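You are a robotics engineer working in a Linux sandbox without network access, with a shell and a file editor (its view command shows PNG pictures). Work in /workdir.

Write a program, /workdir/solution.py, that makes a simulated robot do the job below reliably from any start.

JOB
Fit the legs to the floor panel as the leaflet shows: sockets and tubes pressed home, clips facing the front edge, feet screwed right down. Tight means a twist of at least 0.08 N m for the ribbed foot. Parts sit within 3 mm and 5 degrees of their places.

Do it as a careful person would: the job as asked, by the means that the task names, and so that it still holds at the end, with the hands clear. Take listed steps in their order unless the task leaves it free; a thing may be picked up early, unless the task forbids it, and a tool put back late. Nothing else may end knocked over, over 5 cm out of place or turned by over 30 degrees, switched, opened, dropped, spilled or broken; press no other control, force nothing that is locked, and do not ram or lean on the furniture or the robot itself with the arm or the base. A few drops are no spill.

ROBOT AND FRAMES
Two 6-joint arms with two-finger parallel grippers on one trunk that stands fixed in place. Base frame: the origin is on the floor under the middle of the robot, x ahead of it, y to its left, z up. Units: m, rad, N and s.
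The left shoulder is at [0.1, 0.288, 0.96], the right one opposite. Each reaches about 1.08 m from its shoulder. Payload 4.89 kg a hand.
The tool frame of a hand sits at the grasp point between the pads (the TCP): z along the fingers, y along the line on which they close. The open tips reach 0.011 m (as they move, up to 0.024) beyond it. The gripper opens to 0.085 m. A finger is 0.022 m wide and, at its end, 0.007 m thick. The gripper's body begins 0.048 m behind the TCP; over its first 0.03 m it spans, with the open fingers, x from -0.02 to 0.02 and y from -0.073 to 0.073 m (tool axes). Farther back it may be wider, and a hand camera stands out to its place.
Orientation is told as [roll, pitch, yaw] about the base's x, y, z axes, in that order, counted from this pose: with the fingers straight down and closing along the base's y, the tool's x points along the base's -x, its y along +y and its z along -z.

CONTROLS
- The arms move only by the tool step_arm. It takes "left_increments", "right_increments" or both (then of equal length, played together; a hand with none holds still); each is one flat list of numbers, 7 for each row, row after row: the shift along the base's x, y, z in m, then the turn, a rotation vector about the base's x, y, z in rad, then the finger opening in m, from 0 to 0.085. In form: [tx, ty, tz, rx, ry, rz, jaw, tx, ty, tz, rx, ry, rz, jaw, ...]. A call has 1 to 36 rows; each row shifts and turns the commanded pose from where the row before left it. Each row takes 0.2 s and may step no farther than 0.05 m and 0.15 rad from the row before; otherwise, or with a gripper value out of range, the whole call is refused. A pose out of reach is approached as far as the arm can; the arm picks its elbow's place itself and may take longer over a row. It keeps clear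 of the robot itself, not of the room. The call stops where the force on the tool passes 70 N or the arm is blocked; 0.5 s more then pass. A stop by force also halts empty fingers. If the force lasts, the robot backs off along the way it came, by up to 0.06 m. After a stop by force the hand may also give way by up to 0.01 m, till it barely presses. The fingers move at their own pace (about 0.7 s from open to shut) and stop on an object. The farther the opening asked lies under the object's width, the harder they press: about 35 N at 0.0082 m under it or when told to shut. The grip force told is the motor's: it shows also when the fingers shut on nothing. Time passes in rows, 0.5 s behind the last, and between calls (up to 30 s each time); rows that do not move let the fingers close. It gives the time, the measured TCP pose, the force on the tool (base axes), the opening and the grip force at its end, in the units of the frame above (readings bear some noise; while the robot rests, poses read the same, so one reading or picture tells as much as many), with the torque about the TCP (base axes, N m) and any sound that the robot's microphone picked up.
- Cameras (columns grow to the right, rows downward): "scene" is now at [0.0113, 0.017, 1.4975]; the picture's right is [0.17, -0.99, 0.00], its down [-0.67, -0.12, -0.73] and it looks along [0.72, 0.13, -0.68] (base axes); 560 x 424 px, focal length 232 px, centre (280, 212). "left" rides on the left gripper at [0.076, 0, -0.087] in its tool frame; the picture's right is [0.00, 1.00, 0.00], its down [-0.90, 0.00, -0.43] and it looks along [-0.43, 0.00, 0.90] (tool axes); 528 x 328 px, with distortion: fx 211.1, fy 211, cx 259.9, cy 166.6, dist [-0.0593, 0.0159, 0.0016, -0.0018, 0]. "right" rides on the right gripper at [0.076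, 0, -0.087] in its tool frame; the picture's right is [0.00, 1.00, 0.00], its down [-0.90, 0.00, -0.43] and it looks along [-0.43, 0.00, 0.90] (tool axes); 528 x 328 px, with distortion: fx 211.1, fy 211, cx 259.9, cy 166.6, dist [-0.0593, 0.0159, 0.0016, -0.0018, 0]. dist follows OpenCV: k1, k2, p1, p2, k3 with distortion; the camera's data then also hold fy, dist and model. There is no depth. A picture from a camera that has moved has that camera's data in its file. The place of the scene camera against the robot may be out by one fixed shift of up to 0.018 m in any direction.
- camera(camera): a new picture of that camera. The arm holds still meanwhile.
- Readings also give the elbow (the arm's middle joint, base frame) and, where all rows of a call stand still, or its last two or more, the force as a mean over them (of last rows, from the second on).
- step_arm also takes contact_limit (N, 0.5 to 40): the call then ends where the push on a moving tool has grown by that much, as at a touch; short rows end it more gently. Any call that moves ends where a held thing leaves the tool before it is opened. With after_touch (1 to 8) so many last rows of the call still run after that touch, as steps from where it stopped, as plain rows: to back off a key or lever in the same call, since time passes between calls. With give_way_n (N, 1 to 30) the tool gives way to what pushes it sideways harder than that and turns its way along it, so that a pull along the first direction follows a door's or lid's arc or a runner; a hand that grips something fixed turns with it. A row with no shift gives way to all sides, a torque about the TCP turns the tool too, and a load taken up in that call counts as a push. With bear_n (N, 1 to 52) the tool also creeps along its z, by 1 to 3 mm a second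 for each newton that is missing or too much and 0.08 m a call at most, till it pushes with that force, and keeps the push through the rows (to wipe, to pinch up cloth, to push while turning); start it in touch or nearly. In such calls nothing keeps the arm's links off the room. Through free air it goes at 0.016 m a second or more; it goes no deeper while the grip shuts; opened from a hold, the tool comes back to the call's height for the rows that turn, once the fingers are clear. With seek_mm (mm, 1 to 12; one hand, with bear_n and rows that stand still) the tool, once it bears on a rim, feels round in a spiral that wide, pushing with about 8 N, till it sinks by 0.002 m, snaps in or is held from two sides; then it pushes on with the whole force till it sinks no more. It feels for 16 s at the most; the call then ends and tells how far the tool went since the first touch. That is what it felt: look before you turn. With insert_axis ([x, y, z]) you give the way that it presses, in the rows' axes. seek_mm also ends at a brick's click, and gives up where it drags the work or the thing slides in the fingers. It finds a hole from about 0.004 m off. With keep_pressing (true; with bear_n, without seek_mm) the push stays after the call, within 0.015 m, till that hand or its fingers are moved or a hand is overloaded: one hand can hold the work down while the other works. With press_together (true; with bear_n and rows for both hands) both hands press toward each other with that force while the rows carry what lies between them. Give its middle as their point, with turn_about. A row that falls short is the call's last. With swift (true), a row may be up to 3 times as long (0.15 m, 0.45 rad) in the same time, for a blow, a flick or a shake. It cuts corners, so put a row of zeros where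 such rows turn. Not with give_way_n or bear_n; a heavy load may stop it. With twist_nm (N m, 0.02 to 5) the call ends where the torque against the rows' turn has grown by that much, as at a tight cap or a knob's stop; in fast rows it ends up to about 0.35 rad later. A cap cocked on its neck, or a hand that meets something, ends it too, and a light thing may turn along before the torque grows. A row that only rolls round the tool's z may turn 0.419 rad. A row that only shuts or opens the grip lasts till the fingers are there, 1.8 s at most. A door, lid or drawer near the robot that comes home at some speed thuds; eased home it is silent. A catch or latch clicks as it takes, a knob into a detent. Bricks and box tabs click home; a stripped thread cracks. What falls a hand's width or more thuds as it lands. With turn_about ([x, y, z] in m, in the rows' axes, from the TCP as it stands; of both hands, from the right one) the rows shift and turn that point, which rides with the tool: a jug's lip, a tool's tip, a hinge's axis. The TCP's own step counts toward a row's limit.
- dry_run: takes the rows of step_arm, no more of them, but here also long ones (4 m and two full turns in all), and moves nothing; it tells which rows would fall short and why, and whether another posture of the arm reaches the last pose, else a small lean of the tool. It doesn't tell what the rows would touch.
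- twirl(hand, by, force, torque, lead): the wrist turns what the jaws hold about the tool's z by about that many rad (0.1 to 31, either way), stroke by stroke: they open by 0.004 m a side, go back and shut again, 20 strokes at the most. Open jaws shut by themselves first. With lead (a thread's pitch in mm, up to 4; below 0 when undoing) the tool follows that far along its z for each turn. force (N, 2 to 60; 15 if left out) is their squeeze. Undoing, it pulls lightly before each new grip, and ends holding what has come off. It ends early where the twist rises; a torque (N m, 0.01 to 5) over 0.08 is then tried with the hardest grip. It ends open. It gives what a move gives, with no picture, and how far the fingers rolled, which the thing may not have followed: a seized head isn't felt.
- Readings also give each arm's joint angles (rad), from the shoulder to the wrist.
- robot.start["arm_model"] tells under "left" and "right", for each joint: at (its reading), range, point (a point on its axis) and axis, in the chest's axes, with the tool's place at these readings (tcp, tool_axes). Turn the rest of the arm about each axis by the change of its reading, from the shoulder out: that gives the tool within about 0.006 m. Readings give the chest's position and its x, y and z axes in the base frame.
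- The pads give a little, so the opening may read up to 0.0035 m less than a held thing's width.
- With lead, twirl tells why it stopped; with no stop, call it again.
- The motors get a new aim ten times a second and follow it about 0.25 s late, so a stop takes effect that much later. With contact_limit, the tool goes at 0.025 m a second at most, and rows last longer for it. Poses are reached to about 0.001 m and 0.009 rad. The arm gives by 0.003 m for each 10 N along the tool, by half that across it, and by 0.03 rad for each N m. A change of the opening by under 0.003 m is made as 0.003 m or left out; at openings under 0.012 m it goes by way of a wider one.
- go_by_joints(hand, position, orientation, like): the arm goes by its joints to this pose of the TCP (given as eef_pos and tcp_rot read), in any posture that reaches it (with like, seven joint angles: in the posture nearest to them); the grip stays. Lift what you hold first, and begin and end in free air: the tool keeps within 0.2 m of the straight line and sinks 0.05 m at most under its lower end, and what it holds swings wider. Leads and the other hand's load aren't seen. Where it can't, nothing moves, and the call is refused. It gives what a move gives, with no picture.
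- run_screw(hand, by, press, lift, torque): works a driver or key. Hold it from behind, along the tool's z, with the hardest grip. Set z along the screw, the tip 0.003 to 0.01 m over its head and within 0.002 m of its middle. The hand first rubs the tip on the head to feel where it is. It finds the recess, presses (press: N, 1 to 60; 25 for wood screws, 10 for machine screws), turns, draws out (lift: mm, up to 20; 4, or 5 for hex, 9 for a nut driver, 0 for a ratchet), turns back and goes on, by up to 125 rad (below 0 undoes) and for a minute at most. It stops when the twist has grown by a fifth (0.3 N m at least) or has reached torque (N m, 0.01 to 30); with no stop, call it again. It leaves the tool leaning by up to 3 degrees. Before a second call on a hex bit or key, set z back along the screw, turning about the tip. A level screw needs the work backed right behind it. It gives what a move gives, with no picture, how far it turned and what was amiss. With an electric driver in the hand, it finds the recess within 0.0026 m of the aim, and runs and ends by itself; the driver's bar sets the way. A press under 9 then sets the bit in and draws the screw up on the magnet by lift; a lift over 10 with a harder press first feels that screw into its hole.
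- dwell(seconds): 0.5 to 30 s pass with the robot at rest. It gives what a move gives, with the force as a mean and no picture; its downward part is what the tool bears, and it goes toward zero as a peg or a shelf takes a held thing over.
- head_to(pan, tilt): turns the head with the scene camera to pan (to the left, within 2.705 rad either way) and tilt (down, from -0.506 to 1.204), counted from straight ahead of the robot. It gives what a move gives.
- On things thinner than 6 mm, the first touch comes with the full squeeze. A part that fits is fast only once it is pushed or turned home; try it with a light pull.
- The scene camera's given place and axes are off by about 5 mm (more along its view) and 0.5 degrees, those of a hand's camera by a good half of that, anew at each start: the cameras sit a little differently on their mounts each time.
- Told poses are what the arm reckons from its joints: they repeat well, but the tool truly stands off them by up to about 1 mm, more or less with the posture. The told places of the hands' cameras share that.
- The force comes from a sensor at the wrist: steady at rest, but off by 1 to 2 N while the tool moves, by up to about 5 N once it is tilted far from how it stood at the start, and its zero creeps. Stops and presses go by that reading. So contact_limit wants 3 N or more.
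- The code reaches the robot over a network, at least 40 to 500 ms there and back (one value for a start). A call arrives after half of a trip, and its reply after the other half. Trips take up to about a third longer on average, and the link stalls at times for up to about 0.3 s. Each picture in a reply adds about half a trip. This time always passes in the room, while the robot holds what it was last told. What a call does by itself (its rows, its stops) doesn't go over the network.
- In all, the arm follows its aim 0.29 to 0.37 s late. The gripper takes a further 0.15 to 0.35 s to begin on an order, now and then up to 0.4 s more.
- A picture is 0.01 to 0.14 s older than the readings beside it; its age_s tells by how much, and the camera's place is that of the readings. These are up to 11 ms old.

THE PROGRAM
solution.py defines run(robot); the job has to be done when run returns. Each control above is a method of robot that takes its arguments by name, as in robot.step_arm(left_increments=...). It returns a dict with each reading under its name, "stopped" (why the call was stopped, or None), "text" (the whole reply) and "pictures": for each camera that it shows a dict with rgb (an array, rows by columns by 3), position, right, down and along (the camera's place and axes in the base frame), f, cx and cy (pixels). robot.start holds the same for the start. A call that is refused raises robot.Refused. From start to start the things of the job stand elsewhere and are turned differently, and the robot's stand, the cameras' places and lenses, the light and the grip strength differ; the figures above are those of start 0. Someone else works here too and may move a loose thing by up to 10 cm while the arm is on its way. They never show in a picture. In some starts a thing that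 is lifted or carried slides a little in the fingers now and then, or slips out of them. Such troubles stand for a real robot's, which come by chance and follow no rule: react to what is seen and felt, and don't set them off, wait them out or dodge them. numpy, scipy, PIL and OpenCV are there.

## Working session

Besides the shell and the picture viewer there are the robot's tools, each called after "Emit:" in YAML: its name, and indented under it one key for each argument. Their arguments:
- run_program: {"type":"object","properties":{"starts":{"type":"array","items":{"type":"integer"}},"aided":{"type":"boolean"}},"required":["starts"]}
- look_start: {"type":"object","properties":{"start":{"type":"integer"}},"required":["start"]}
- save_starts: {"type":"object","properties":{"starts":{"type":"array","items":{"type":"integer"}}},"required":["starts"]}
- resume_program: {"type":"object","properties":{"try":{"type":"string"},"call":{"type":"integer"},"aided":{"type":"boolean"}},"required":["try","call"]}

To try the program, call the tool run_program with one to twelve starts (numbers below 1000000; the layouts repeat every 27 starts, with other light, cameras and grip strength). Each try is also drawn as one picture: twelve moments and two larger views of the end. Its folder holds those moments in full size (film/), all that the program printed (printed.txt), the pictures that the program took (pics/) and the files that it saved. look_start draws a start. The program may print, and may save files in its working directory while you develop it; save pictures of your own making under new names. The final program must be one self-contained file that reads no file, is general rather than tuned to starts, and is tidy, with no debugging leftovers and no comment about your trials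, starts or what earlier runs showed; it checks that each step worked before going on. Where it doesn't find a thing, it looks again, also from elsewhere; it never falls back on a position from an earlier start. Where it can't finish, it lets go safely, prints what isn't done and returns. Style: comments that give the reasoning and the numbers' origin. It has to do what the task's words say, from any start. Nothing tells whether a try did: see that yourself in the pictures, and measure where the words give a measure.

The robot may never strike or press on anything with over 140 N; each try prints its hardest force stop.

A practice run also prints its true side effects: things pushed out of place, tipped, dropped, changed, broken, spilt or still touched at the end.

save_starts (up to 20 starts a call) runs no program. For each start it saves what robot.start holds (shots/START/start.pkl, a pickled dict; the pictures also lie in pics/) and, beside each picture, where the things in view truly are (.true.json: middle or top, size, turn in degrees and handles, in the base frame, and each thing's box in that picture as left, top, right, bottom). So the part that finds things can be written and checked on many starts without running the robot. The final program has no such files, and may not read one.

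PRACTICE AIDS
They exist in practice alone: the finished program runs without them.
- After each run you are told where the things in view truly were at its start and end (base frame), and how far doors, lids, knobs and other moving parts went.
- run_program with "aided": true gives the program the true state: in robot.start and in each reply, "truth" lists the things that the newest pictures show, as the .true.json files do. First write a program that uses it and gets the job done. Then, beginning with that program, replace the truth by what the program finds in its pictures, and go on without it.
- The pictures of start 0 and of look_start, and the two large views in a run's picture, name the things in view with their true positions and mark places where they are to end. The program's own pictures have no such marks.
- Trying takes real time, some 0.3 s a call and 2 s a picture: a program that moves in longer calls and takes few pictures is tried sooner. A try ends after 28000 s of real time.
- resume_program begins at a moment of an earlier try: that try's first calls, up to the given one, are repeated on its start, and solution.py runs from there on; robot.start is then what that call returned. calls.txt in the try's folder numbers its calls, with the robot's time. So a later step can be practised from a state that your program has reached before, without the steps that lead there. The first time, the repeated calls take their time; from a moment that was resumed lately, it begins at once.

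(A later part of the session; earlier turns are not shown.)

```bash
cd /workdir && sed -n 1300,1706p solution.py
```

```text
        self.vain_searches = 0 if bench.complete else self.vain_searches + 1
        for arm in self.arms:   # a part that is not seen may be anywhere, so go slowly and stop at a touch
            arm.caution = {} if bench.complete else {"contact_limit": 12}
        if any(bench.missing(kind) for kind in built if kind not in leg.parts):
            leg.parts, leg.done = built, done   # what is nowhere else is still there, hidden or askew
            raise Trouble("the %s leg does not look as it should" % leg.name)

    def look_again(self, arm, part, least):
        """The loose part as the hand over it now sees it."""
        bench = self.bench
        turns = np.outer(DEG * np.arange(-30, 31, 10) if part.kind is CLIP or not part.upright else [0], UP)
        shifts = plane(level(0), level(np.pi / 2), (-0.024, 0.025), (-0.024, 0.025), 0.002)
        spread = [0.004, 0.004, 0.0004, 0, 0, 0.15 * (len(turns) > 1)]     # one view tells only where it has slid
        found = follow(arm.look(), part, turns, shifts, spread, np.eye(3), bench.parts([part]), least)
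        bench.loose.remove(part)
        if found is None:
            raise Trouble("the %s is no longer where it was" % part.kind.name)
        bench.loose.append(found)
        return found

    def look_in_hand(self, arm, view):
        """Find how the held part sits. It can only slide along the pads and turn between them."""
        part, across = arm.held(), arm.tool.axes[:, 1]
        frame = np.column_stack([np.cross(across, UP), across, UP])
        spread = [0.002, 0.0015, 0.002, 0.005, 0.03, 0.1 * (part.kind is CLIP)]
        shifts = plane(frame[:, 0], UP, (-0.012, 0.0125), (-0.018, 0.0065), 0.0015)
        behind = [other for other in self.bench.parts() if other.kind.black and part.kind.black]
        turns = np.outer(DEG * np.arange(-30, 31, 3), across)
        found = follow(view, part, turns, shifts, spread, frame, behind, GLIMPSED)
        if found is None:
            raise Trouble("the %s is not in the hand as it was taken" % part.kind.name)
        arm.hold(found)
        arm.jaw_middle.append(arm.load.origin[1])

    def look_at_leg(self, view, leg, part, others):
        """Find a part of the leg, or its hole, and take the leg to stand there."""
        shifts = plane(level(0), level(np.pi / 2), (-0.006, 0.0065), (-0.006, 0.0065), 0.001)
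        spread = [0.002, 0.002, 0.0002, 0.005, 0.005, 0]
        found = follow(view, part, [np.zeros(3)], shifts, spread, np.eye(3), others, GLIMPSED)
        if found is None:
            raise Trouble("the %s %s is not to be seen in its place" % (leg.name, part.kind.name))
        leg.offset[:2] += (found.origin - self.bench.seat(leg, 0))[:2]
        return found

    # ---- taking a part to its place

    def choices(self, kind, leg):
        """The loose parts of this kind, nearest first. Fallen ones lead, while there is most room round them."""
        parts = [part for part in self.bench.loose if part.kind is kind]
        if not parts:
            raise Trouble("no %s is left to be seen" % kind.name)
        return sorted(parts, key=lambda part: (part.upright, gap_xy(part.origin, self.bench.seat(leg, 0))))

    def fetch(self, kind, leg):
        """Take a part, by way of the panel's middle if need be. Returns the arm and its pose at the leg."""
        bench = self.bench
        part, plan = bench.plan(self.arms, self.choices(kind, leg), leg)
        least = FOUND if part.upright else GLIMPSED
        for count in range(8):
            if count:
                part, plan = bench.plan(self.arms, [part], leg)
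            arm = plan.arm
            self.travel(arm, plan.take.shifted(UP * 0.045), plan.jaw)
            # Someone may move it while the arm is on its way, so the grip waits for a look that finds no change.
            before, part = part, self.look_again(arm, part, least)
            if np.linalg.norm(part.skin() - before.skin(), axis=1).max() > 0.004:
                continue
            take = plan.take._replace(point=part.to_base(before.to_own(plan.take.point)))
            arm.go(take.shifted(UP * 0.03), within=0.0008)
            if arm.feel_to(take, limit=6) and (arm.pose.point - take.point)[2] > 0.003:
                bench.balked.append(take)
                raise Trouble("the hand met something on the way down to the %s" % kind.name)
            arm.take(part)
            bench.loose.remove(part)
            arm.go(arm.pose.shifted(UP * 0.035), step=0.012)
            if plan.laid is None:
                return arm, plan.put
            part, least = plan.laid, SURE   # it may tip over when it is let go
            self.set_down(arm, plan.put, part)
        raise Trouble("the %s cannot be taken so that it would fit" % kind.name)

    def set_down(self, arm, pose, part):
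        """Lower the load till it rests, as this part, and let go."""
        self.travel(arm, pose.shifted(UP * 0.035), within=0.001)
        arm.feel_to(pose.shifted(-UP * 0.003), limit=3.5)
        arm.let_go()
        self.bench.loose.append(part)
        arm.go(pose.shifted(UP * 0.045), step=0.015)

    def aim(self, arm, leg, put):
        """See the held part and its opening in one picture, in which the arm's own errors cancel.

        Returns the hand's pose that holds the part upright and, for a clip, facing the front.
        """
        bench, kind = self.bench, arm.load.kind
        # From here the camera sees the opening past a socket's flange or a clip's plate.
        ahead = {SOCKET: 0.012, CLIP: 0.04}.get(kind, 0) * level(put.heading)
        self.travel(arm, arm.within_reach(arm.lower_end_at(put, bench.seat(leg, kind.mouth + 0.065) + ahead)))
        view = arm.look()
        self.look_in_hand(arm, view)
        under = {SOCKET: HOLE, TUBE: SOCKET}.get(kind, TUBE)
        self.look_at_leg(view, leg, Part(under, bench.seat(leg, kind.mouth)),
                         bench.parts([leg.parts.get(under)]) + [arm.held()])
        forward = arm.held(put).axes[:, 2] @ level(put.heading)
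        if abs(forward) > 1.5 * DEG:    # less is within the error of seeing it
            put = put._replace(lean=put.lean + np.arcsin(forward))
        if kind is CLIP:
            put = put._replace(heading=put.heading + wrap(bench.panel.heading + np.pi - arm.held(put).heading))
        return put

    def insert(self, arm, leg, put):
        """Lower the held part into its place, as far as it goes freely. Returns the sensor's zero."""
        bench, kind, depth = self.bench, arm.load.kind, 0
        for count, aside in enumerate(PECKS):
            if count < 2 or depth > 0.002:  # a jam may have shifted it in the fingers
                put = self.aim(arm, leg, put)
            goal = bench.seat(leg, kind.mouth + 0.004) + aside
            arm.go(arm.lower_end_at(put, goal + UP * 0.004), step=0.02)
            arm.nudge(goal - arm.held().lower_end)
            zero = arm.force
            # The push fits go on till they meet their catch.
            rest = kind.home + LET_GO[kind] - 0.004 * kind.black
            touched = arm.feel_to(arm.pose.shifted(UP * (rest - bench.height(leg, arm.held().origin))))
            depth = kind.mouth - bench.height(leg, arm.held().lower_end)
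            # A clip slides all the way. One that stops near the tube's end has jammed, and would tip if let go.
            if not touched or depth > (0.04 if kind is CLIP else 0.004):
                return zero
            arm.nudge(UP * (max(depth, 0) + 0.008))
        raise Trouble("the %s does not go into its place" % kind.name)

    def place(self, kind, leg):
        arm, put = self.fetch(kind, leg)
        if kind.black:
            leg.sounds.clear()
        zero = self.insert(arm, leg, put)
        if kind is SOCKET:
            self.press(arm, leg, zero)
        leg.parts[kind] = Part(kind, self.bench.seat(leg, kind.home + THREAD * (kind is FOOT)),
                               turn(UP * arm.held().heading))
        arm.let_go()
        self.lift_off(arm, leg)

    # ---- pressing home

    def press(self, arm, leg, zero):
        """Press straight down, harder and harder, till it snaps. Sockets take 19 N and tubes 15 N."""
        pushed = np.zeros(3)
        for push in (8, 14, 19, 23, 27, 31, 35):
            pushed += arm.bear(push, zero)
            if leg.snapped:
                break
        arm.nudge(-pushed)

    def press_on_rim(self, leg, kind):
        """Press the socket or the tube home with the fingertips on its rim, where they cannot slip."""
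        bench, jaw = self.bench, 2 * kind.bore - 0.004
        arm, pose = bench.stance_over(self.arms, leg, kind.home + 0.01, jaw)
        pose = tips_at(bench.seat(leg, kind.home), pose.heading, pose.lean, jaw)
        self.travel(arm, arm.within_reach(pose.shifted(UP * 0.03)), jaw)
        arm.go(pose.shifted(UP * 0.009), within=0.0008)
        zero = arm.weigh()
        if not arm.feel_to(pose.shifted(-UP * 0.006)) or (arm.pose.point - pose.point)[2] > 0.007:
            raise Trouble("the fingertips do not find the %s %s ready to press" % (leg.name, kind.name))
        self.press(arm, leg, zero)
        arm.nudge(UP * 0.008)
        self.lift_off(arm, leg)
        if not leg.snapped:
            raise Trouble("the %s %s does not snap home" % (leg.name, kind.name))

    def press_from_side(self, leg):
        """Press the tube home again under its foot. A push on the foot does not do it."""
        arm, grip, back = self.bench.stance_beside(self.arms, leg)
        self.travel(arm, back, 0.046)
        try:
            arm.go(grip, step=0.015, within=0.0007)
            zero = arm.weigh()
            arm.set_jaws(0)
            arm.weigh()
            self.press(arm, leg, zero)
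        finally:
            arm.set_jaws(0.046)
            arm.go(back, step=0.015)
        arm.go(back.shifted(UP * 0.09))

    # ---- screwing a foot down

    def stroke_range(self, leg):
        """The arm, the least lean that leaves it a good stroke, and the headings between which that runs."""
        point = self.bench.seat(leg, FOOT.home + THREAD + 0.02)
        options = []
        for lean, arm in product(DEG * np.array([0, 10, 15, 20, 25]), self.arms):
            middle, ends = arm.outward(point), []
            for way in (0.05, -0.05):
                heading = middle
                while (arm.reaches(Pose(point, heading + way, lean), spare=0.009)
                       and (lean == 0 or abs(heading - middle) < 1.3)):
                    heading += way
                ends.append(heading)
            merit = min(ends[0] - ends[1], 2.1) - 0.1 * lean - 0.01 * gap_xy(point, arm.base)
            options.append((merit, (arm, lean, *ends)))
        return max(options, key=lambda option: option[0])[1]

    def run_down(self, leg):
        """Spin the foot down with the fingertips resting on its top.

        A tube jumps out of its catch at 2.5 N sideways on the foot. A grip that is half a millimetre
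        off gives that much, while fingertips that bear with 2 N mostly slip first.
        """
        bench, jaw, push = self.bench, 0.036, 2.0
        arm, lean, first, last = self.stroke_range(leg)

        def tips(height, heading):
            return tips_at(bench.seat(leg, height), heading, lean, jaw)

        def height():
            return (arm.pose.point - tips(0, 0).point)[2]

        def sweep(start, end, sink):
            count = int(abs(end - start) / 0.14) + 1
            tools = [tips(-sink * t, start + (end - start) * t).tool for t in np.linspace(0, 1, count + 1)]
            return [[*(b.origin - a.origin), 0, 0, (end - start) / count, jaw] for a, b in zip(tools, tools[1:])]

        top = bench.height(leg, leg.parts[FOOT].origin)
        self.travel(arm, arm.within_reach(tips(top + 0.02, first)), jaw)
        arm.go(tips(top + 0.006, first), within=0.0007)
        zero = arm.weigh()
        if not arm.feel_to(tips(FOOT.home - 0.004, first), limit=3.5):
            raise Trouble("the fingertips found no foot on the %s leg" % leg.name)
        heights, rows = [height()], []
        home = heights[0] - (top - FOOT.home)
        full = PITCH * (first - last) / (2 * np.pi)
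        for _ in range(int(THREAD / full) + 8):
            down = 0.0005 * (push - (arm.force - zero)[2])     # the hand gives half a millimetre a newton
            sink = np.clip(heights[-1] - home, 0, full)
            arm.run_rows(rows + [[0, 0, -down, 0, 0, 0, jaw]] + sweep(first, last, sink) + [[0] * 6 + [jaw]] * 2)
            heights.append(height())
            if heights[-2] - home < 0.3 * full + 0.0003:
                break
            rows = ([[0, 0, 0.006, 0, 0, 0, jaw], [0] * 6 + [jaw]] + sweep(last, first, 0)
                    + [[0] * 6 + [jaw]] + [[0, 0, -0.003, 0, 0, 0, jaw]] * 2)
        arm.nudge(UP * 0.008)
        leg.parts[FOOT] = Part(FOOT, bench.seat(leg, FOOT.home + max(heights[-1] - home, 0)))

    def tighten(self, leg):
        """Grip the foot and turn it on in small steps. Returns whether the twist rose well over 0.08 N m."""
        jaw = 2 * FOOT.steps[0][0] + 0.014
        arm, lean, first, last = self.stroke_range(leg)
        foot = leg.parts[FOOT]
        grip = Pose(foot.to_base([0, 0, -FOOT.pinch]), (first + last) / 2 + 0.2, lean)
        self.travel(arm, grip.shifted(UP * 0.028), jaw)
        arm.go(grip, step=0.015, within=0.001)
        foot = self.look_at_leg(arm.look(), leg, foot, [])
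        # The jaws centre what they hold, so the parts held so far show where the camera sees their middle.
        grip = grip._replace(point=foot.to_base([0, 0, -FOOT.pinch]) - np.median(arm.jaw_middle) * arm.tool.axes[:, 1])
        for _ in range(4):
            off = (grip.point - arm.pose.point) @ arm.tool.axes[:, 1]
            if abs(off) < 0.00025:
                break
            arm.nudge(UP * 0.004)
            arm.nudge(grip.point - arm.pose.point)
        no_twist, tight = arm.twist, False
        arm.set_jaws(0)
        for _ in range(24):
            if tight or not leg.snapped:
                break
            arm.run_rows([[0, 0, 0, 0, 0, -0.02, 0]])
            tight = arm.twist - no_twist > 0.25
        arm.set_jaws(jaw)
        self.lift_off(arm, leg)
        return tight

    def screw_home(self, leg):
        """A loose tube only turns with its foot, so it is pressed home again whenever it has popped."""
        tight, down = False, False
        for _ in range(10):
            if not down:
                self.run_down(leg)
            if not leg.snapped:
                self.press_from_side(leg)
            if leg.snapped and not tight:
                tight = self.tighten(leg)
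            down = tight or not leg.snapped
            if tight and leg.snapped:
                return
        raise Trouble("the %s foot does not come tight" % leg.name)

    # ---- turning a clip to the front

    def square_clip(self, leg):
        """See that the clip is down and faces the front. If not, swing it round with its plate between the jaws."""
        bench, ahead = self.bench, self.bench.panel.heading
        arm = min(self.arms, key=lambda arm: gap_xy(bench.seat(leg, 0), arm.base))

        def before(angle, gap, height=CLIP.home + 0.004, lean=25 * DEG):
            return Pose(bench.seat(leg, height) - gap * level(ahead + angle), ahead + angle, lean)

        for _ in range(5):
            view = self.look_from(arm, before(0, 0.08, 0.1, 15 * DEG))
            clip, merit = bench.find_on_leg([view], CLIP, leg)
            if merit < GLIMPSED:
                raise Trouble("the %s clip is not to be seen in its place" % leg.name)
            leg.parts[CLIP] = clip
            leg.offset[:2] += (clip.origin - bench.seat(leg, 0))[:2]
            askew = wrap(clip.heading + np.pi - ahead)
            if abs(askew) < 2.5 * DEG:  # half of what is allowed, and three times the error of seeing it
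                return
            # The jaws leave the 44 mm plate a millimetre of play, which is a degree either way.
            arm.go(before(askew, 0.08), jaw=0.06)
            if arm.feel_to(before(askew, 0.04)):
                raise Trouble("the fingers met something on the way to the %s clip" % leg.name)
            arm.set_jaws(0.045)
            end = -np.sign(askew) * DEG
            arm.go(*(before(angle, 0.04) for angle in np.linspace(askew, end, 5)), within=0.0007)
            arm.set_jaws(0.06)
            arm.go(before(end, 0.08))
        raise Trouble("the %s clip does not turn to the front" % leg.name)

    # ---- the order of work

    def fit(self, leg, last):
        """Build the leg up to this kind of part."""
        for kind in leg.kinds[leg.done:]:
            if KINDS.index(kind) > KINDS.index(last):
                break
            if kind not in leg.parts:
                self.place(kind, leg)
            if kind is CLIP:
                self.square_clip(leg)
            if kind is FOOT:
                self.screw_home(leg)
            elif not leg.snapped:
                self.press_on_rim(leg, SOCKET if kind is SOCKET else TUBE)
            leg.done += 1

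    def finish(self, leg):
        """A tube that turned with its foot may have dragged its clip round."""
        self.fit(leg, FOOT)
        for _ in range(3 if CLIP in leg.kinds else 0):
            self.square_clip(leg)
            if leg.snapped:
                return
            self.press_from_side(leg)
        if not leg.snapped:
            raise Trouble("the %s tube does not stay home" % leg.name)

    def free_hands(self):
        """Put back what is held, open the jaws and rise clear of the legs."""
        for arm in self.arms:
            if arm.load is not None:
                try:
                    self.set_down(arm, *arm.source)
                except self.troubles as trouble:
                    print("Trouble:", trouble)
            arm.let_go()
            clear = self.bench.panel.origin[2] + 0.19
            if arm.pose.point[2] < clear:
                arm.go(*(arm.within_reach(arm.pose.at_height(z)) for z in np.linspace(arm.pose.point[2], clear, 4)),
                       within=0.01)

    def attempt(self, step, leg, *more):
        """Do a step on the leg, taking stock anew after each trouble."""
        for arm in self.arms:
            arm.sounds = leg.sounds
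        for left in reversed(range(ATTEMPTS)):
            try:
                if self.unsure:
                    self.free_hands()
                    self.take_stock(leg)
                    self.unsure = False
                return step(leg, *more)
            except self.troubles as trouble:
                self.unsure = True
                if not left or self.vain_searches >= SEARCHES:
                    raise
                print("Trouble:", trouble)

    def build(self):
        """Fit all of one kind before the next, as the leaflet has it."""
        self.survey()
        for kind, leg in product(KINDS, self.bench.legs):
            self.attempt(self.fit, leg, kind)
        for leg in self.bench.legs:
            self.attempt(self.finish, leg)

    def undone(self):
        if self.bench is None:
            return "all four legs"
        return "; ".join(["the %s leg's %s" % (leg.name, ", ".join(kind.name for kind in leg.kinds[leg.done:]))
                          for leg in self.bench.legs if leg.kinds[leg.done:]] + ["the last check of the clips"])

    def run(self):
        try:
            self.build()
            print("All four legs are fitted.")
        except self.troubles as trouble:
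            print("Stopped, as %s. Not done: %s." % (trouble, self.undone()))
        try:
            if self.unsure:
                self.free_hands()
            for arm in self.arms:
                self.park(arm)
        except self.troubles as trouble:
            print("Not done: parking the hands, as %s." % trouble)


def run(robot):
    Job(robot).run()
```

```bash
cd /workdir && cp solution.py old/final_v2.py
```

```text
(no output)
```

Emit:
run_program:
  starts: [200,201,202,203,204,205,206,207,208,209]
  aided: false

```text
start 200: the program ran to its end; ended at 1598 s after 651 calls; force stops 0; side effects: none; picture: runs/054_start200/film.png
truly, at the start (base frame, m): plinth clip middle [0.913, 0.548, 0.766], turned -90.0 degrees; plinth clip middle [0.913, -0.208, 0.766], turned -90.0 degrees; leg socket middle [0.727, 0.432, 0.771], turned -90.0 degrees; leg tube middle [0.915, 0.41, 0.804], turned -90.0 degrees; ribbed foot middle [0.82, 0.432, 0.778], turned -90.0 degrees; leg socket middle [0.727, 0.527, 0.771], turned -90.0 degrees; leg tube middle [0.915, 0.475, 0.804], turned -90.0 degrees; ribbed foot middle [0.82, 0.527, 0.778], turned -90.0 degrees; leg socket middle [0.727, -0.092, 0.771], turned -90.0 degrees; leg tube middle [0.915, -0.07, 0.804], turned -90.0 degrees; ribbed foot middle [0.82, -0.092, 0.778], turned -90.0 degrees; leg socket middle [0.727, -0.187, 0.771], turned -90.0 degrees; leg tube middle [0.915, -0.135, 0.804], turned -90.0 degrees; ribbed foot middle [0.82, -0.187, 0.778], turned -90.0 degrees
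truly, at the end (base frame, m): plinth clip middle [0.743, 0.306, 0.81], turned -91.0 degrees; plinth clip middle [0.743, 0.036, 0.81], turned -89.0 degrees; leg socket middle [0.89, 0.305, 0.778], turned -100.0 degrees; leg tube middle [0.89, 0.305, 0.827], turned -129.0 degrees; ribbed foot middle [0.89, 0.305, 0.881], turned -100.0 degrees; leg socket middle [0.75, 0.306, 0.778], turned -107.0 degrees; leg tube middle [0.75, 0.306, 0.827], turned -107.0 degrees; ribbed foot middle [0.75, 0.306, 0.881], turned -109.0 degrees; leg socket middle [0.89, 0.035, 0.778], turned -77.0 degrees; leg tube middle [0.89, 0.035, 0.827], turned -155.0 degrees; ribbed foot middle [0.89, 0.035, 0.881], turned -123.0 degrees; leg socket middle [0.75, 0.036, 0.778], turned -76.0 degrees; leg tube middle [0.75, 0.036, 0.827], turned -81.0 degrees; ribbed foot middle [0.75, 0.036, 0.881], turned -80.0 degrees
All four legs are fitted.

start 201: the program ran to its end; ended at 1666 s after 566 calls; force stops 0; side effects: none; picture: runs/054_start201/film.png
truly, at the start (base frame, m): plinth clip middle [0.913, 0.548, 0.766], turned -90.0 degrees; plinth clip middle [0.927, -0.194, 0.766], turned -90.0 degrees; leg socket middle [0.727, 0.432, 0.771], turned -90.0 degrees; leg tube middle [0.915, 0.41, 0.804], turned -90.0 degrees; ribbed foot middle [0.82, 0.432, 0.778], turned -90.0 degrees; leg socket middle [0.727, 0.527, 0.771], turned -90.0 degrees; leg tube middle [0.915, 0.475, 0.804], turned -90.0 degrees; ribbed foot middle [0.82, 0.527, 0.778], turned -90.0 degrees; leg socket middle [0.727, -0.092, 0.771], turned -90.0 degrees; leg tube middle [0.915, -0.07, 0.804], turned -90.0 degrees; ribbed foot middle [0.82, -0.092, 0.778], turned -90.0 degrees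; leg socket middle [0.727, -0.187, 0.771], turned -90.0 degrees; leg tube middle [0.915, -0.135, 0.804], turned -90.0 degrees; ribbed foot middle [0.82, -0.187, 0.778], turned -90.0 degrees; unit floor panel middle [0.82, 0.17, 0.761], turned -90.0 degrees; leg kit board middle [0.815, 0.17, 0.758], turned -90.0 degrees
truly, at the end (base frame, m): plinth clip middle [0.744, 0.304, 0.81], turned -88.0 degrees; plinth clip middle [0.743, 0.035, 0.81], turned -91.0 degrees; leg socket middle [0.891, 0.305, 0.778], turned -99.0 degrees; leg tube middle [0.891, 0.305, 0.827], turned -128.0 degrees; ribbed foot middle [0.891, 0.305, 0.881], turned -99.0 degrees; leg socket middle [0.751, 0.305, 0.778], turned -109.0 degrees; leg tube middle [0.751, 0.305, 0.827], turned -105.0 degrees; ribbed foot middle [0.751, 0.305, 0.881], turned -108.0 degrees; leg socket middle [0.89, 0.035, 0.778], turned -78.0 degrees; leg tube middle [0.89, 0.034, 0.827], turned -126.0 degrees; ribbed foot middle [0.89, 0.034, 0.881], turned -83.0 degrees; leg socket middle [0.75, 0.035, 0.778], turned -76.0 degrees; leg tube middle [0.75, 0.035, 0.827], turned -77.0 degrees; ribbed foot middle [0.75, 0.035, 0.881], turned -75.0 degrees
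All four legs are fitted.

start 202: the program ran to its end; ended at 1628 s after 646 calls; force stops 0; side effects: none; picture: runs/054_start202/film.png
truly, at the start (base frame, m): plinth clip middle [0.926, 0.565, 0.766], turned -19.0 degrees; plinth clip middle [0.913, -0.208, 0.766], turned -90.0 degrees; leg socket middle [0.727, 0.432, 0.771], turned -90.0 degrees; leg tube middle [0.915, 0.41, 0.804], turned -90.0 degrees; ribbed foot middle [0.82, 0.432, 0.778], turned -90.0 degrees; leg socket middle [0.727, 0.527, 0.771], turned -90.0 degrees; leg tube middle [0.915, 0.475, 0.804], turned -90.0 degrees; ribbed foot middle [0.82, 0.527, 0.778], turned -90.0 degrees; leg socket middle [0.727, -0.092, 0.771], turned -90.0 degrees; leg tube middle [0.915, -0.07, 0.804], turned -90.0 degrees; ribbed foot middle [0.82, -0.092, 0.778], turned -90.0 degrees; leg socket middle [0.727, -0.187, 0.771], turned -90.0 degrees; leg tube middle [0.915, -0.135, 0.804], turned -90.0 degrees; ribbed foot middle [0.82, -0.187, 0.778], turned -90.0 degrees; unit floor panel middle [0.82, 0.17, 0.761], turned -90.0 degrees; leg kit board middle [0.815, 0.17, 0.758], turned -90.0 degrees
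truly, at the end (base frame, m): plinth clip middle [0.743, 0.305, 0.81], turned -90.0 degrees; plinth clip middle [0.743, 0.035, 0.81], turned -90.0 degrees; leg socket middle [0.89, 0.305, 0.778], turned -100.0 degrees; leg tube middle [0.89, 0.305, 0.827], turned -127.0 degrees; ribbed foot middle [0.89, 0.305, 0.881], turned -100.0 degrees; leg socket middle [0.75, 0.305, 0.778], turned -107.0 degrees; leg tube middle [0.75, 0.305, 0.827], turned -104.0 degrees; ribbed foot middle [0.75, 0.305, 0.881], turned -107.0 degrees; leg socket middle [0.89, 0.035, 0.778], turned -77.0 degrees; leg tube middle [0.89, 0.035, 0.827], turned -116.0 degrees; ribbed foot middle [0.89, 0.035, 0.881], turned -83.0 degrees; leg socket middle [0.75, 0.035, 0.778], turned -79.0 degrees; leg tube middle [0.749, 0.035, 0.827], turned -77.0 degrees; ribbed foot middle [0.749, 0.035, 0.881], turned -77.0 degrees
All four legs are fitted.

start 203: the program ran to its end; ended at 1411 s after 537 calls; force stops 0; side effects: none; picture: runs/054_start203/film.png
truly, at the start (base frame, m): plinth clip middle [0.93, 0.57, 0.766], turned 10.0 degrees; plinth clip middle [0.923, -0.231, 0.766], turned -130.0 degrees; leg socket middle [0.727, 0.432, 0.771], turned -90.0 degrees; leg tube middle [0.915, 0.41, 0.804], turned -90.0 degrees; ribbed foot middle [0.82, 0.432, 0.778], turned -90.0 degrees; leg socket middle [0.727, 0.527, 0.771], turned -90.0 degrees; leg tube middle [0.915, 0.475, 0.804], turned -90.0 degrees; ribbed foot middle [0.82, 0.527, 0.778], turned -90.0 degrees; leg socket middle [0.727, -0.092, 0.771], turned -90.0 degrees; leg tube middle [0.915, -0.07, 0.804], turned -90.0 degrees; ribbed foot middle [0.82, -0.092, 0.778], turned -90.0 degrees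; leg socket middle [0.727, -0.187, 0.771], turned -90.0 degrees; leg tube middle [0.915, -0.135, 0.804], turned -90.0 degrees; ribbed foot middle [0.82, -0.187, 0.778], turned -90.0 degrees
truly, at the end (base frame, m): plinth clip middle [0.743, 0.306, 0.81], turned -90.0 degrees; plinth clip middle [0.744, 0.036, 0.81], turned -90.0 degrees; leg socket middle [0.89, 0.306, 0.778], turned -100.0 degrees; leg tube middle [0.889, 0.306, 0.827], turned -132.0 degrees; ribbed foot middle [0.889, 0.306, 0.881], turned -103.0 degrees; leg socket middle [0.75, 0.305, 0.778], turned -108.0 degrees; leg tube middle [0.751, 0.306, 0.827], turned -108.0 degrees; ribbed foot middle [0.751, 0.306, 0.881], turned -111.0 degrees; leg socket middle [0.89, 0.036, 0.778], turned -83.0 degrees; leg tube middle [0.89, 0.036, 0.827], turned -126.0 degrees; ribbed foot middle [0.89, 0.036, 0.881], turned -76.0 degrees; leg socket middle [0.75, 0.035, 0.778], turned -76.0 degrees; leg tube middle [0.75, 0.035, 0.827], turned 52.0 degrees; ribbed foot middle [0.75, 0.035, 0.881], turned 52.0 degrees
truly, parts that move: laser bracket slides from 0 (shut) to 160 (open) mm: -0 at the start, -0 to -0 on the way, -0 at the end; laser pole crank turns from 0 (shut) to 2880 (open) degrees: -0 at the start, -0 to -0 on the way, -0 at the end
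All four legs are fitted.

start 204: the program ran to its end; ended at 1424 s after 567 calls; force stops 0; side effects: none; picture: runs/054_start204/film.png
truly, at the start (base frame, m): plinth clip middle [0.913, 0.598, 0.766], turned -90.0 degrees; plinth clip middle [0.913, -0.158, 0.766], turned -90.0 degrees; leg socket middle [0.727, 0.482, 0.771], turned -90.0 degrees; leg tube middle [0.915, 0.46, 0.804], turned -90.0 degrees; ribbed foot middle [0.82, 0.482, 0.778], turned -90.0 degrees; leg socket middle [0.727, 0.577, 0.771], turned -90.0 degrees; leg tube middle [0.915, 0.525, 0.804], turned -90.0 degrees; ribbed foot middle [0.82, 0.577, 0.778], turned -90.0 degrees; leg socket middle [0.727, -0.042, 0.771], turned -90.0 degrees; leg tube middle [0.915, -0.02, 0.804], turned -90.0 degrees; ribbed foot middle [0.82, -0.042, 0.778], turned -90.0 degrees; leg socket middle [0.727, -0.137, 0.771], turned -90.0 degrees; leg tube middle [0.915, -0.085, 0.804], turned -90.0 degrees; ribbed foot middle [0.82, -0.137, 0.778], turned -90.0 degrees
truly, at the end (base frame, m): plinth clip middle [0.742, 0.357, 0.81], turned -90.0 degrees; plinth clip middle [0.743, 0.086, 0.81], turned -90.0 degrees; leg socket middle [0.89, 0.356, 0.778], turned -100.0 degrees; leg tube middle [0.89, 0.356, 0.827], turned 166.0 degrees; ribbed foot middle [0.89, 0.356, 0.881], turned -174.0 degrees; leg socket middle [0.75, 0.356, 0.778], turned -108.0 degrees; leg tube middle [0.749, 0.356, 0.827], turned -106.0 degrees; ribbed foot middle [0.749, 0.356, 0.881], turned -111.0 degrees; leg socket middle [0.889, 0.086, 0.778], turned -78.0 degrees; leg tube middle [0.889, 0.085, 0.827], turned -76.0 degrees; ribbed foot middle [0.889, 0.085, 0.881], turned -82.0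 degrees; leg socket middle [0.749, 0.086, 0.778], turned -78.0 degrees; leg tube middle [0.749, 0.086, 0.827], turned -169.0 degrees; ribbed foot middle [0.749, 0.086, 0.881], turned -168.0 degrees
All four legs are fitted.

start 205: the program ran to its end; ended at 1740 s after 742 calls; force stops 0; side effects: none; picture: runs/054_start205/film.png
truly, at the start (base frame, m): plinth clip middle [0.913, 0.548, 0.766], turned -90.0 degrees; plinth clip middle [0.913, -0.208, 0.766], turned -90.0 degrees; leg socket middle [0.727, 0.432, 0.771], turned -90.0 degrees; leg tube middle [0.915, 0.41, 0.804], turned -90.0 degrees; ribbed foot middle [0.82, 0.432, 0.778], turned -90.0 degrees; leg socket middle [0.727, 0.527, 0.771], turned -90.0 degrees; leg tube middle [0.915, 0.475, 0.804], turned -90.0 degrees; ribbed foot middle [0.82, 0.527, 0.778], turned -90.0 degrees; leg socket middle [0.727, -0.092, 0.771], turned -90.0 degrees; leg tube middle [0.915, -0.07, 0.804], turned -90.0 degrees; ribbed foot middle [0.82, -0.092, 0.778], turned -90.0 degrees; leg socket middle [0.727, -0.187, 0.771], turned -90.0 degrees; leg tube middle [0.915, -0.135, 0.804], turned -90.0 degrees; ribbed foot middle [0.82, -0.187, 0.778], turned -90.0 degrees; unit floor panel middle [0.82, 0.17, 0.761], turned -90.0 degrees; leg kit board middle [0.815, 0.17, 0.758], turned -90.0 degrees
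truly, at the end (base frame, m): plinth clip middle [0.744, 0.305, 0.81], turned -89.0 degrees; plinth clip middle [0.743, 0.035, 0.81], turned -90.0 degrees; leg socket middle [0.89, 0.305, 0.778], turned -100.0 degrees; leg tube middle [0.889, 0.305, 0.827], turned -129.0 degrees; ribbed foot middle [0.889, 0.305, 0.881], turned -100.0 degrees; leg socket middle [0.75, 0.305, 0.778], turned -107.0 degrees; leg tube middle [0.75, 0.305, 0.827], turned -121.0 degrees; ribbed foot middle [0.75, 0.305, 0.881], turned -124.0 degrees; leg socket middle [0.89, 0.035, 0.778], turned -77.0 degrees; leg tube middle [0.89, 0.035, 0.827], turned -118.0 degrees; ribbed foot middle [0.89, 0.035, 0.881], turned -83.0 degrees; leg socket middle [0.75, 0.035, 0.778], turned -77.0 degrees; leg tube middle [0.75, 0.035, 0.827], turned -140.0 degrees; ribbed foot middle [0.75, 0.035, 0.881], turned -140.0 degrees
All four legs are fitted.

start 206: the program ran to its end; ended at 1628 s after 611 calls; force stops 0; side effects: none; picture: runs/054_start206/film.png
truly, at the start (base frame, m): plinth clip middle [0.898, 0.593, 0.766], turned -78.0 degrees; plinth clip middle [0.914, -0.177, 0.766], turned -158.0 degrees; leg socket middle [0.727, 0.482, 0.771], turned -90.0 degrees; leg tube middle [0.915, 0.46, 0.804], turned -90.0 degrees; ribbed foot middle [0.82, 0.482, 0.778], turned -90.0 degrees; leg socket middle [0.727, 0.577, 0.771], turned -90.0 degrees; leg tube middle [0.915, 0.525, 0.804], turned -90.0 degrees; ribbed foot middle [0.82, 0.577, 0.778], turned -90.0 degrees; leg socket middle [0.727, -0.042, 0.771], turned -90.0 degrees; leg tube middle [0.915, -0.02, 0.804], turned -90.0 degrees; ribbed foot middle [0.82, -0.042, 0.778], turned -90.0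 degrees; leg socket middle [0.727, -0.137, 0.771], turned -90.0 degrees; leg tube middle [0.915, -0.085, 0.804], turned -90.0 degrees; ribbed foot middle [0.82, -0.137, 0.778], turned -90.0 degrees; unit floor panel middle [0.82, 0.22, 0.761], turned -90.0 degrees; leg kit board middle [0.815, 0.22, 0.758], turned -90.0 degrees
truly, at the end (base frame, m): plinth clip middle [0.744, 0.355, 0.81], turned -88.0 degrees; plinth clip middle [0.744, 0.085, 0.81], turned -90.0 degrees; leg socket middle [0.891, 0.355, 0.778], turned -100.0 degrees; leg tube middle [0.891, 0.355, 0.827], turned 161.0 degrees; ribbed foot middle [0.891, 0.355, 0.881], turned -176.0 degrees; leg socket middle [0.751, 0.355, 0.778], turned -108.0 degrees; leg tube middle [0.751, 0.355, 0.827], turned -152.0 degrees; ribbed foot middle [0.751, 0.355, 0.881], turned -157.0 degrees; leg socket middle [0.89, 0.085, 0.778], turned -78.0 degrees; leg tube middle [0.89, 0.085, 0.827], turned -113.0 degrees; ribbed foot middle [0.89, 0.085, 0.881], turned -118.0 degrees; leg socket middle [0.75, 0.085, 0.778], turned -78.0 degrees; leg tube middle [0.75, 0.085, 0.827], turned 85.0 degrees; ribbed foot middle [0.75, 0.085, 0.881], turned 86.0 degrees
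truly, parts that move: laser bracket slides from 0 (shut) to 160 (open) mm: -0 at the start, -0 to -0 on the way, -0 at the end
All four legs are fitted.

start 207: the program ran to its end; ended at 1569 s after 611 calls; force stops 0; side effects: none; picture: runs/054_start207/film.png
truly, at the start (base frame, m): plinth clip middle [0.904, 0.569, 0.766], turned -78.0 degrees; plinth clip middle [0.913, -0.208, 0.766], turned -90.0 degrees; leg socket middle [0.727, 0.432, 0.771], turned -90.0 degrees; leg tube middle [0.915, 0.41, 0.804], turned -90.0 degrees; ribbed foot middle [0.82, 0.432, 0.778], turned -90.0 degrees; leg socket middle [0.727, 0.527, 0.771], turned -90.0 degrees; leg tube middle [0.915, 0.475, 0.804], turned -90.0 degrees; ribbed foot middle [0.82, 0.527, 0.778], turned -90.0 degrees; leg socket middle [0.727, -0.092, 0.771], turned -90.0 degrees; leg tube middle [0.915, -0.07, 0.804], turned -90.0 degrees; ribbed foot middle [0.82, -0.092, 0.778], turned -90.0 degrees; leg socket middle [0.727, -0.187, 0.771], turned -90.0 degrees; leg tube middle [0.915, -0.135, 0.804], turned -90.0 degrees; ribbed foot middle [0.82, -0.187, 0.778], turned -90.0 degrees
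truly, at the end (base frame, m): plinth clip middle [0.742, 0.306, 0.81], turned -91.0 degrees; plinth clip middle [0.743, 0.036, 0.81], turned -92.0 degrees; leg socket middle [0.89, 0.306, 0.778], turned -100.0 degrees; leg tube middle [0.889, 0.306, 0.827], turned -133.0 degrees; ribbed foot middle [0.889, 0.306, 0.881], turned -105.0 degrees; leg socket middle [0.75, 0.306, 0.778], turned -107.0 degrees; leg tube middle [0.75, 0.306, 0.827], turned -77.0 degrees; ribbed foot middle [0.75, 0.306, 0.881], turned -79.0 degrees; leg socket middle [0.89, 0.036, 0.778], turned -77.0 degrees; leg tube middle [0.889, 0.035, 0.827], turned -134.0 degrees; ribbed foot middle [0.889, 0.035, 0.881], turned -92.0 degrees; leg socket middle [0.75, 0.036, 0.778], turned -79.0 degrees; leg tube middle [0.75, 0.036, 0.827], turned 17.0 degrees; ribbed foot middle [0.75, 0.036, 0.881], turned 14.0 degrees
All four legs are fitted.

start 208: the program ran to its end; ended at 1480 s after 556 calls; force stops 0; side effects: none; picture: runs/054_start208/film.png
truly, at the start (base frame, m): plinth clip middle [0.937, 0.603, 0.766], turned -130.0 degrees; plinth clip middle [0.913, -0.158, 0.766], turned -90.0 degrees; leg socket middle [0.727, 0.482, 0.771], turned -90.0 degrees; leg tube middle [0.915, 0.46, 0.804], turned -90.0 degrees; ribbed foot middle [0.82, 0.482, 0.778], turned -90.0 degrees; leg socket middle [0.727, 0.577, 0.771], turned -90.0 degrees; leg tube middle [0.915, 0.525, 0.804], turned -90.0 degrees; ribbed foot middle [0.82, 0.577, 0.778], turned -90.0 degrees; leg socket middle [0.727, -0.042, 0.771], turned -90.0 degrees; leg tube middle [0.915, -0.02, 0.804], turned -90.0 degrees; ribbed foot middle [0.82, -0.042, 0.778], turned -90.0 degrees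; leg socket middle [0.727, -0.137, 0.771], turned -90.0 degrees; leg tube middle [0.915, -0.085, 0.804], turned -90.0 degrees; ribbed foot middle [0.82, -0.137, 0.778], turned -90.0 degrees
truly, at the end (base frame, m): plinth clip middle [0.744, 0.354, 0.81], turned -89.0 degrees; plinth clip middle [0.743, 0.085, 0.81], turned -91.0 degrees; leg socket middle [0.89, 0.355, 0.778], turned -100.0 degrees; leg tube middle [0.89, 0.355, 0.827], turned -117.0 degrees; ribbed foot middle [0.89, 0.355, 0.881], turned -98.0 degrees; leg socket middle [0.75, 0.355, 0.778], turned -109.0 degrees; leg tube middle [0.75, 0.354, 0.827], turned -104.0 degrees; ribbed foot middle [0.75, 0.354, 0.881], turned -109.0 degrees; leg socket middle [0.89, 0.085, 0.778], turned -86.0 degrees; leg tube middle [0.89, 0.085, 0.827], turned -78.0 degrees; ribbed foot middle [0.89, 0.085, 0.881], turned -83.0 degrees; leg socket middle [0.75, 0.085, 0.778], turned -76.0 degrees; leg tube middle [0.749, 0.085, 0.827], turned -79.0 degrees; ribbed foot middle [0.749, 0.085, 0.881], turned -79.0 degrees
Trouble: the socket slipped out of the fingers
All four legs are fitted.

start 209: the program ran to its end; ended at 1642 s after 678 calls; force stops 0; side effects: none; picture: runs/054_start209/film.png
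truly, at the start (base frame, m): plinth clip middle [0.936, 0.557, 0.766], turned -171.0 degrees; plinth clip middle [0.913, -0.208, 0.766], turned -90.0 degrees; leg socket middle [0.727, 0.432, 0.771], turned -90.0 degrees; leg tube middle [0.915, 0.41, 0.804], turned -90.0 degrees; ribbed foot middle [0.82, 0.432, 0.778], turned -90.0 degrees; leg socket middle [0.727, 0.527, 0.771], turned -90.0 degrees; leg tube middle [0.915, 0.475, 0.804], turned -90.0 degrees; ribbed foot middle [0.82, 0.527, 0.778], turned -90.0 degrees; leg socket middle [0.727, -0.092, 0.771], turned -90.0 degrees; leg tube middle [0.915, -0.07, 0.804], turned -90.0 degrees; ribbed foot middle [0.82, -0.092, 0.778], turned -90.0 degrees; leg socket middle [0.727, -0.187, 0.771], turned -90.0 degrees; leg tube middle [0.915, -0.135, 0.804], turned -90.0 degrees; ribbed foot middle [0.82, -0.187, 0.778], turned -90.0 degrees
truly, at the end (base frame, m): plinth clip middle [0.743, 0.305, 0.81], turned -90.0 degrees; plinth clip middle [0.743, 0.035, 0.81], turned -90.0 degrees; leg socket middle [0.89, 0.305, 0.778], turned -99.0 degrees; leg tube middle [0.89, 0.305, 0.827], turned -119.0 degrees; ribbed foot middle [0.89, 0.305, 0.881], turned -101.0 degrees; leg socket middle [0.75, 0.305, 0.778], turned -108.0 degrees; leg tube middle [0.75, 0.305, 0.827], turned -104.0 degrees; ribbed foot middle [0.75, 0.305, 0.881], turned -106.0 degrees; leg socket middle [0.889, 0.035, 0.778], turned -78.0 degrees; leg tube middle [0.889, 0.035, 0.827], turned -127.0 degrees; ribbed foot middle [0.889, 0.035, 0.881], turned -83.0 degrees; leg socket middle [0.749, 0.035, 0.778], turned -77.0 degrees; leg tube middle [0.749, 0.035, 0.827], turned -108.0 degrees; ribbed foot middle [0.749, 0.035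, 0.881], turned -108.0 degrees
All four legs are fitted.
```

```bash
cd /workdir && cmp solution.py old/final_v2.py && echo same && for d in runs/054_start*; do echo "== $d"; cat $d/printed.txt; done; ls runs/054_start208 runs/054_start208/film; head -c 1500 runs/054_start208/calls.txt
```

```text
same
== runs/054_start200
All four legs are fitted.
== runs/054_start201
All four legs are fitted.
== runs/054_start202
All four legs are fitted.
== runs/054_start203
All four legs are fitted.
== runs/054_start204
All four legs are fitted.
== runs/054_start205
All four legs are fitted.
== runs/054_start206
All four legs are fitted.
== runs/054_start207
All four legs are fitted.
== runs/054_start208
Trouble: the socket slipped out of the fingers
All four legs are fitted.
== runs/054_start209
All four legs are fitted.
runs/054_start208:
calls.txt
film
film.png
pics
printed.txt
solution.py

runs/054_start208/film:
00_0s.png
01_44s.png
02_89s.png
03_169s.png
04_245s.png
05_344s.png
06_531s.png
07_733s.png
08_957s.png
09_1121s.png
10_1319s.png
11_1480s.png
1 1.6 s step_arm
2 3.1 s step_arm
3 6.9 s step_arm
4 7.1 s camera
5 12.0 s step_arm
6 12.2 s camera
7 16.2 s step_arm
8 16.4 s camera
9 20.2 s step_arm
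10 20.4 s camera
11 27.0 s step_arm
12 27.2 s camera
13 33.4 s step_arm
14 33.6 s camera
15 37.4 s step_arm
16 37.6 s camera
17 43.9 s step_arm
18 44.1 s camera
19 50.9 s step_arm
20 57.3 s step_arm
21 57.5 s camera
22 61.3 s step_arm
23 61.5 s camera
24 65.3 s step_arm
25 65.5 s camera
26 72.1 s step_arm
27 72.3 s camera
28 78.5 s step_arm
29 78.7 s camera
30 82.5 s step_arm
31 82.7 s camera
32 88.9 s step_arm
33 89.1 s camera
34 123.7 s step_arm
35 131.2 s step_arm
36 131.4 s camera
37 132.6 s step_arm
38 135.1 s step_arm
39 137.2 s step_arm
40 138.7 s step_arm
41 140.4 s step_arm
42 142.6 s step_arm
43 143.7 s step_arm
44 149.8 s step_arm
45 150.0 s camera
46 154.0 s step_arm
47 154.2 s camera
48 158.1 s step_arm
49 158.3 s camera
50 162.3 s step_arm
51 168.7 s step_arm
52 168.8 s camera
53 172.9 s step_arm
54 173.1 s camera
55 176.9 s step_arm
56 177.1 s camera
57 185.1 s step_arm
58 192.2 s step_arm
59 192.4 s camera
60 193.6 s step_arm
61 196.1 s step_arm
62 198.4 s step_arm
63 199.8 s step_arm
64 203.7 s step_arm
65 203.9 s camera
66 205.8 s step_arm
67 207.4 s step_arm
68 209.3 s step_arm
69 211.0 s step_arm
70 212.7 s step_arm
71 214.3 s step_arm
72 216.0 s step_arm
73 217.8 s step_arm
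74 219.2 s step_arm
75 220.5 s step_arm
76 224.4 s step_arm
77 224.6 s camera
78 225.8 s step_arm
79 228.3 s step_arm
80 230.6 s step_
```

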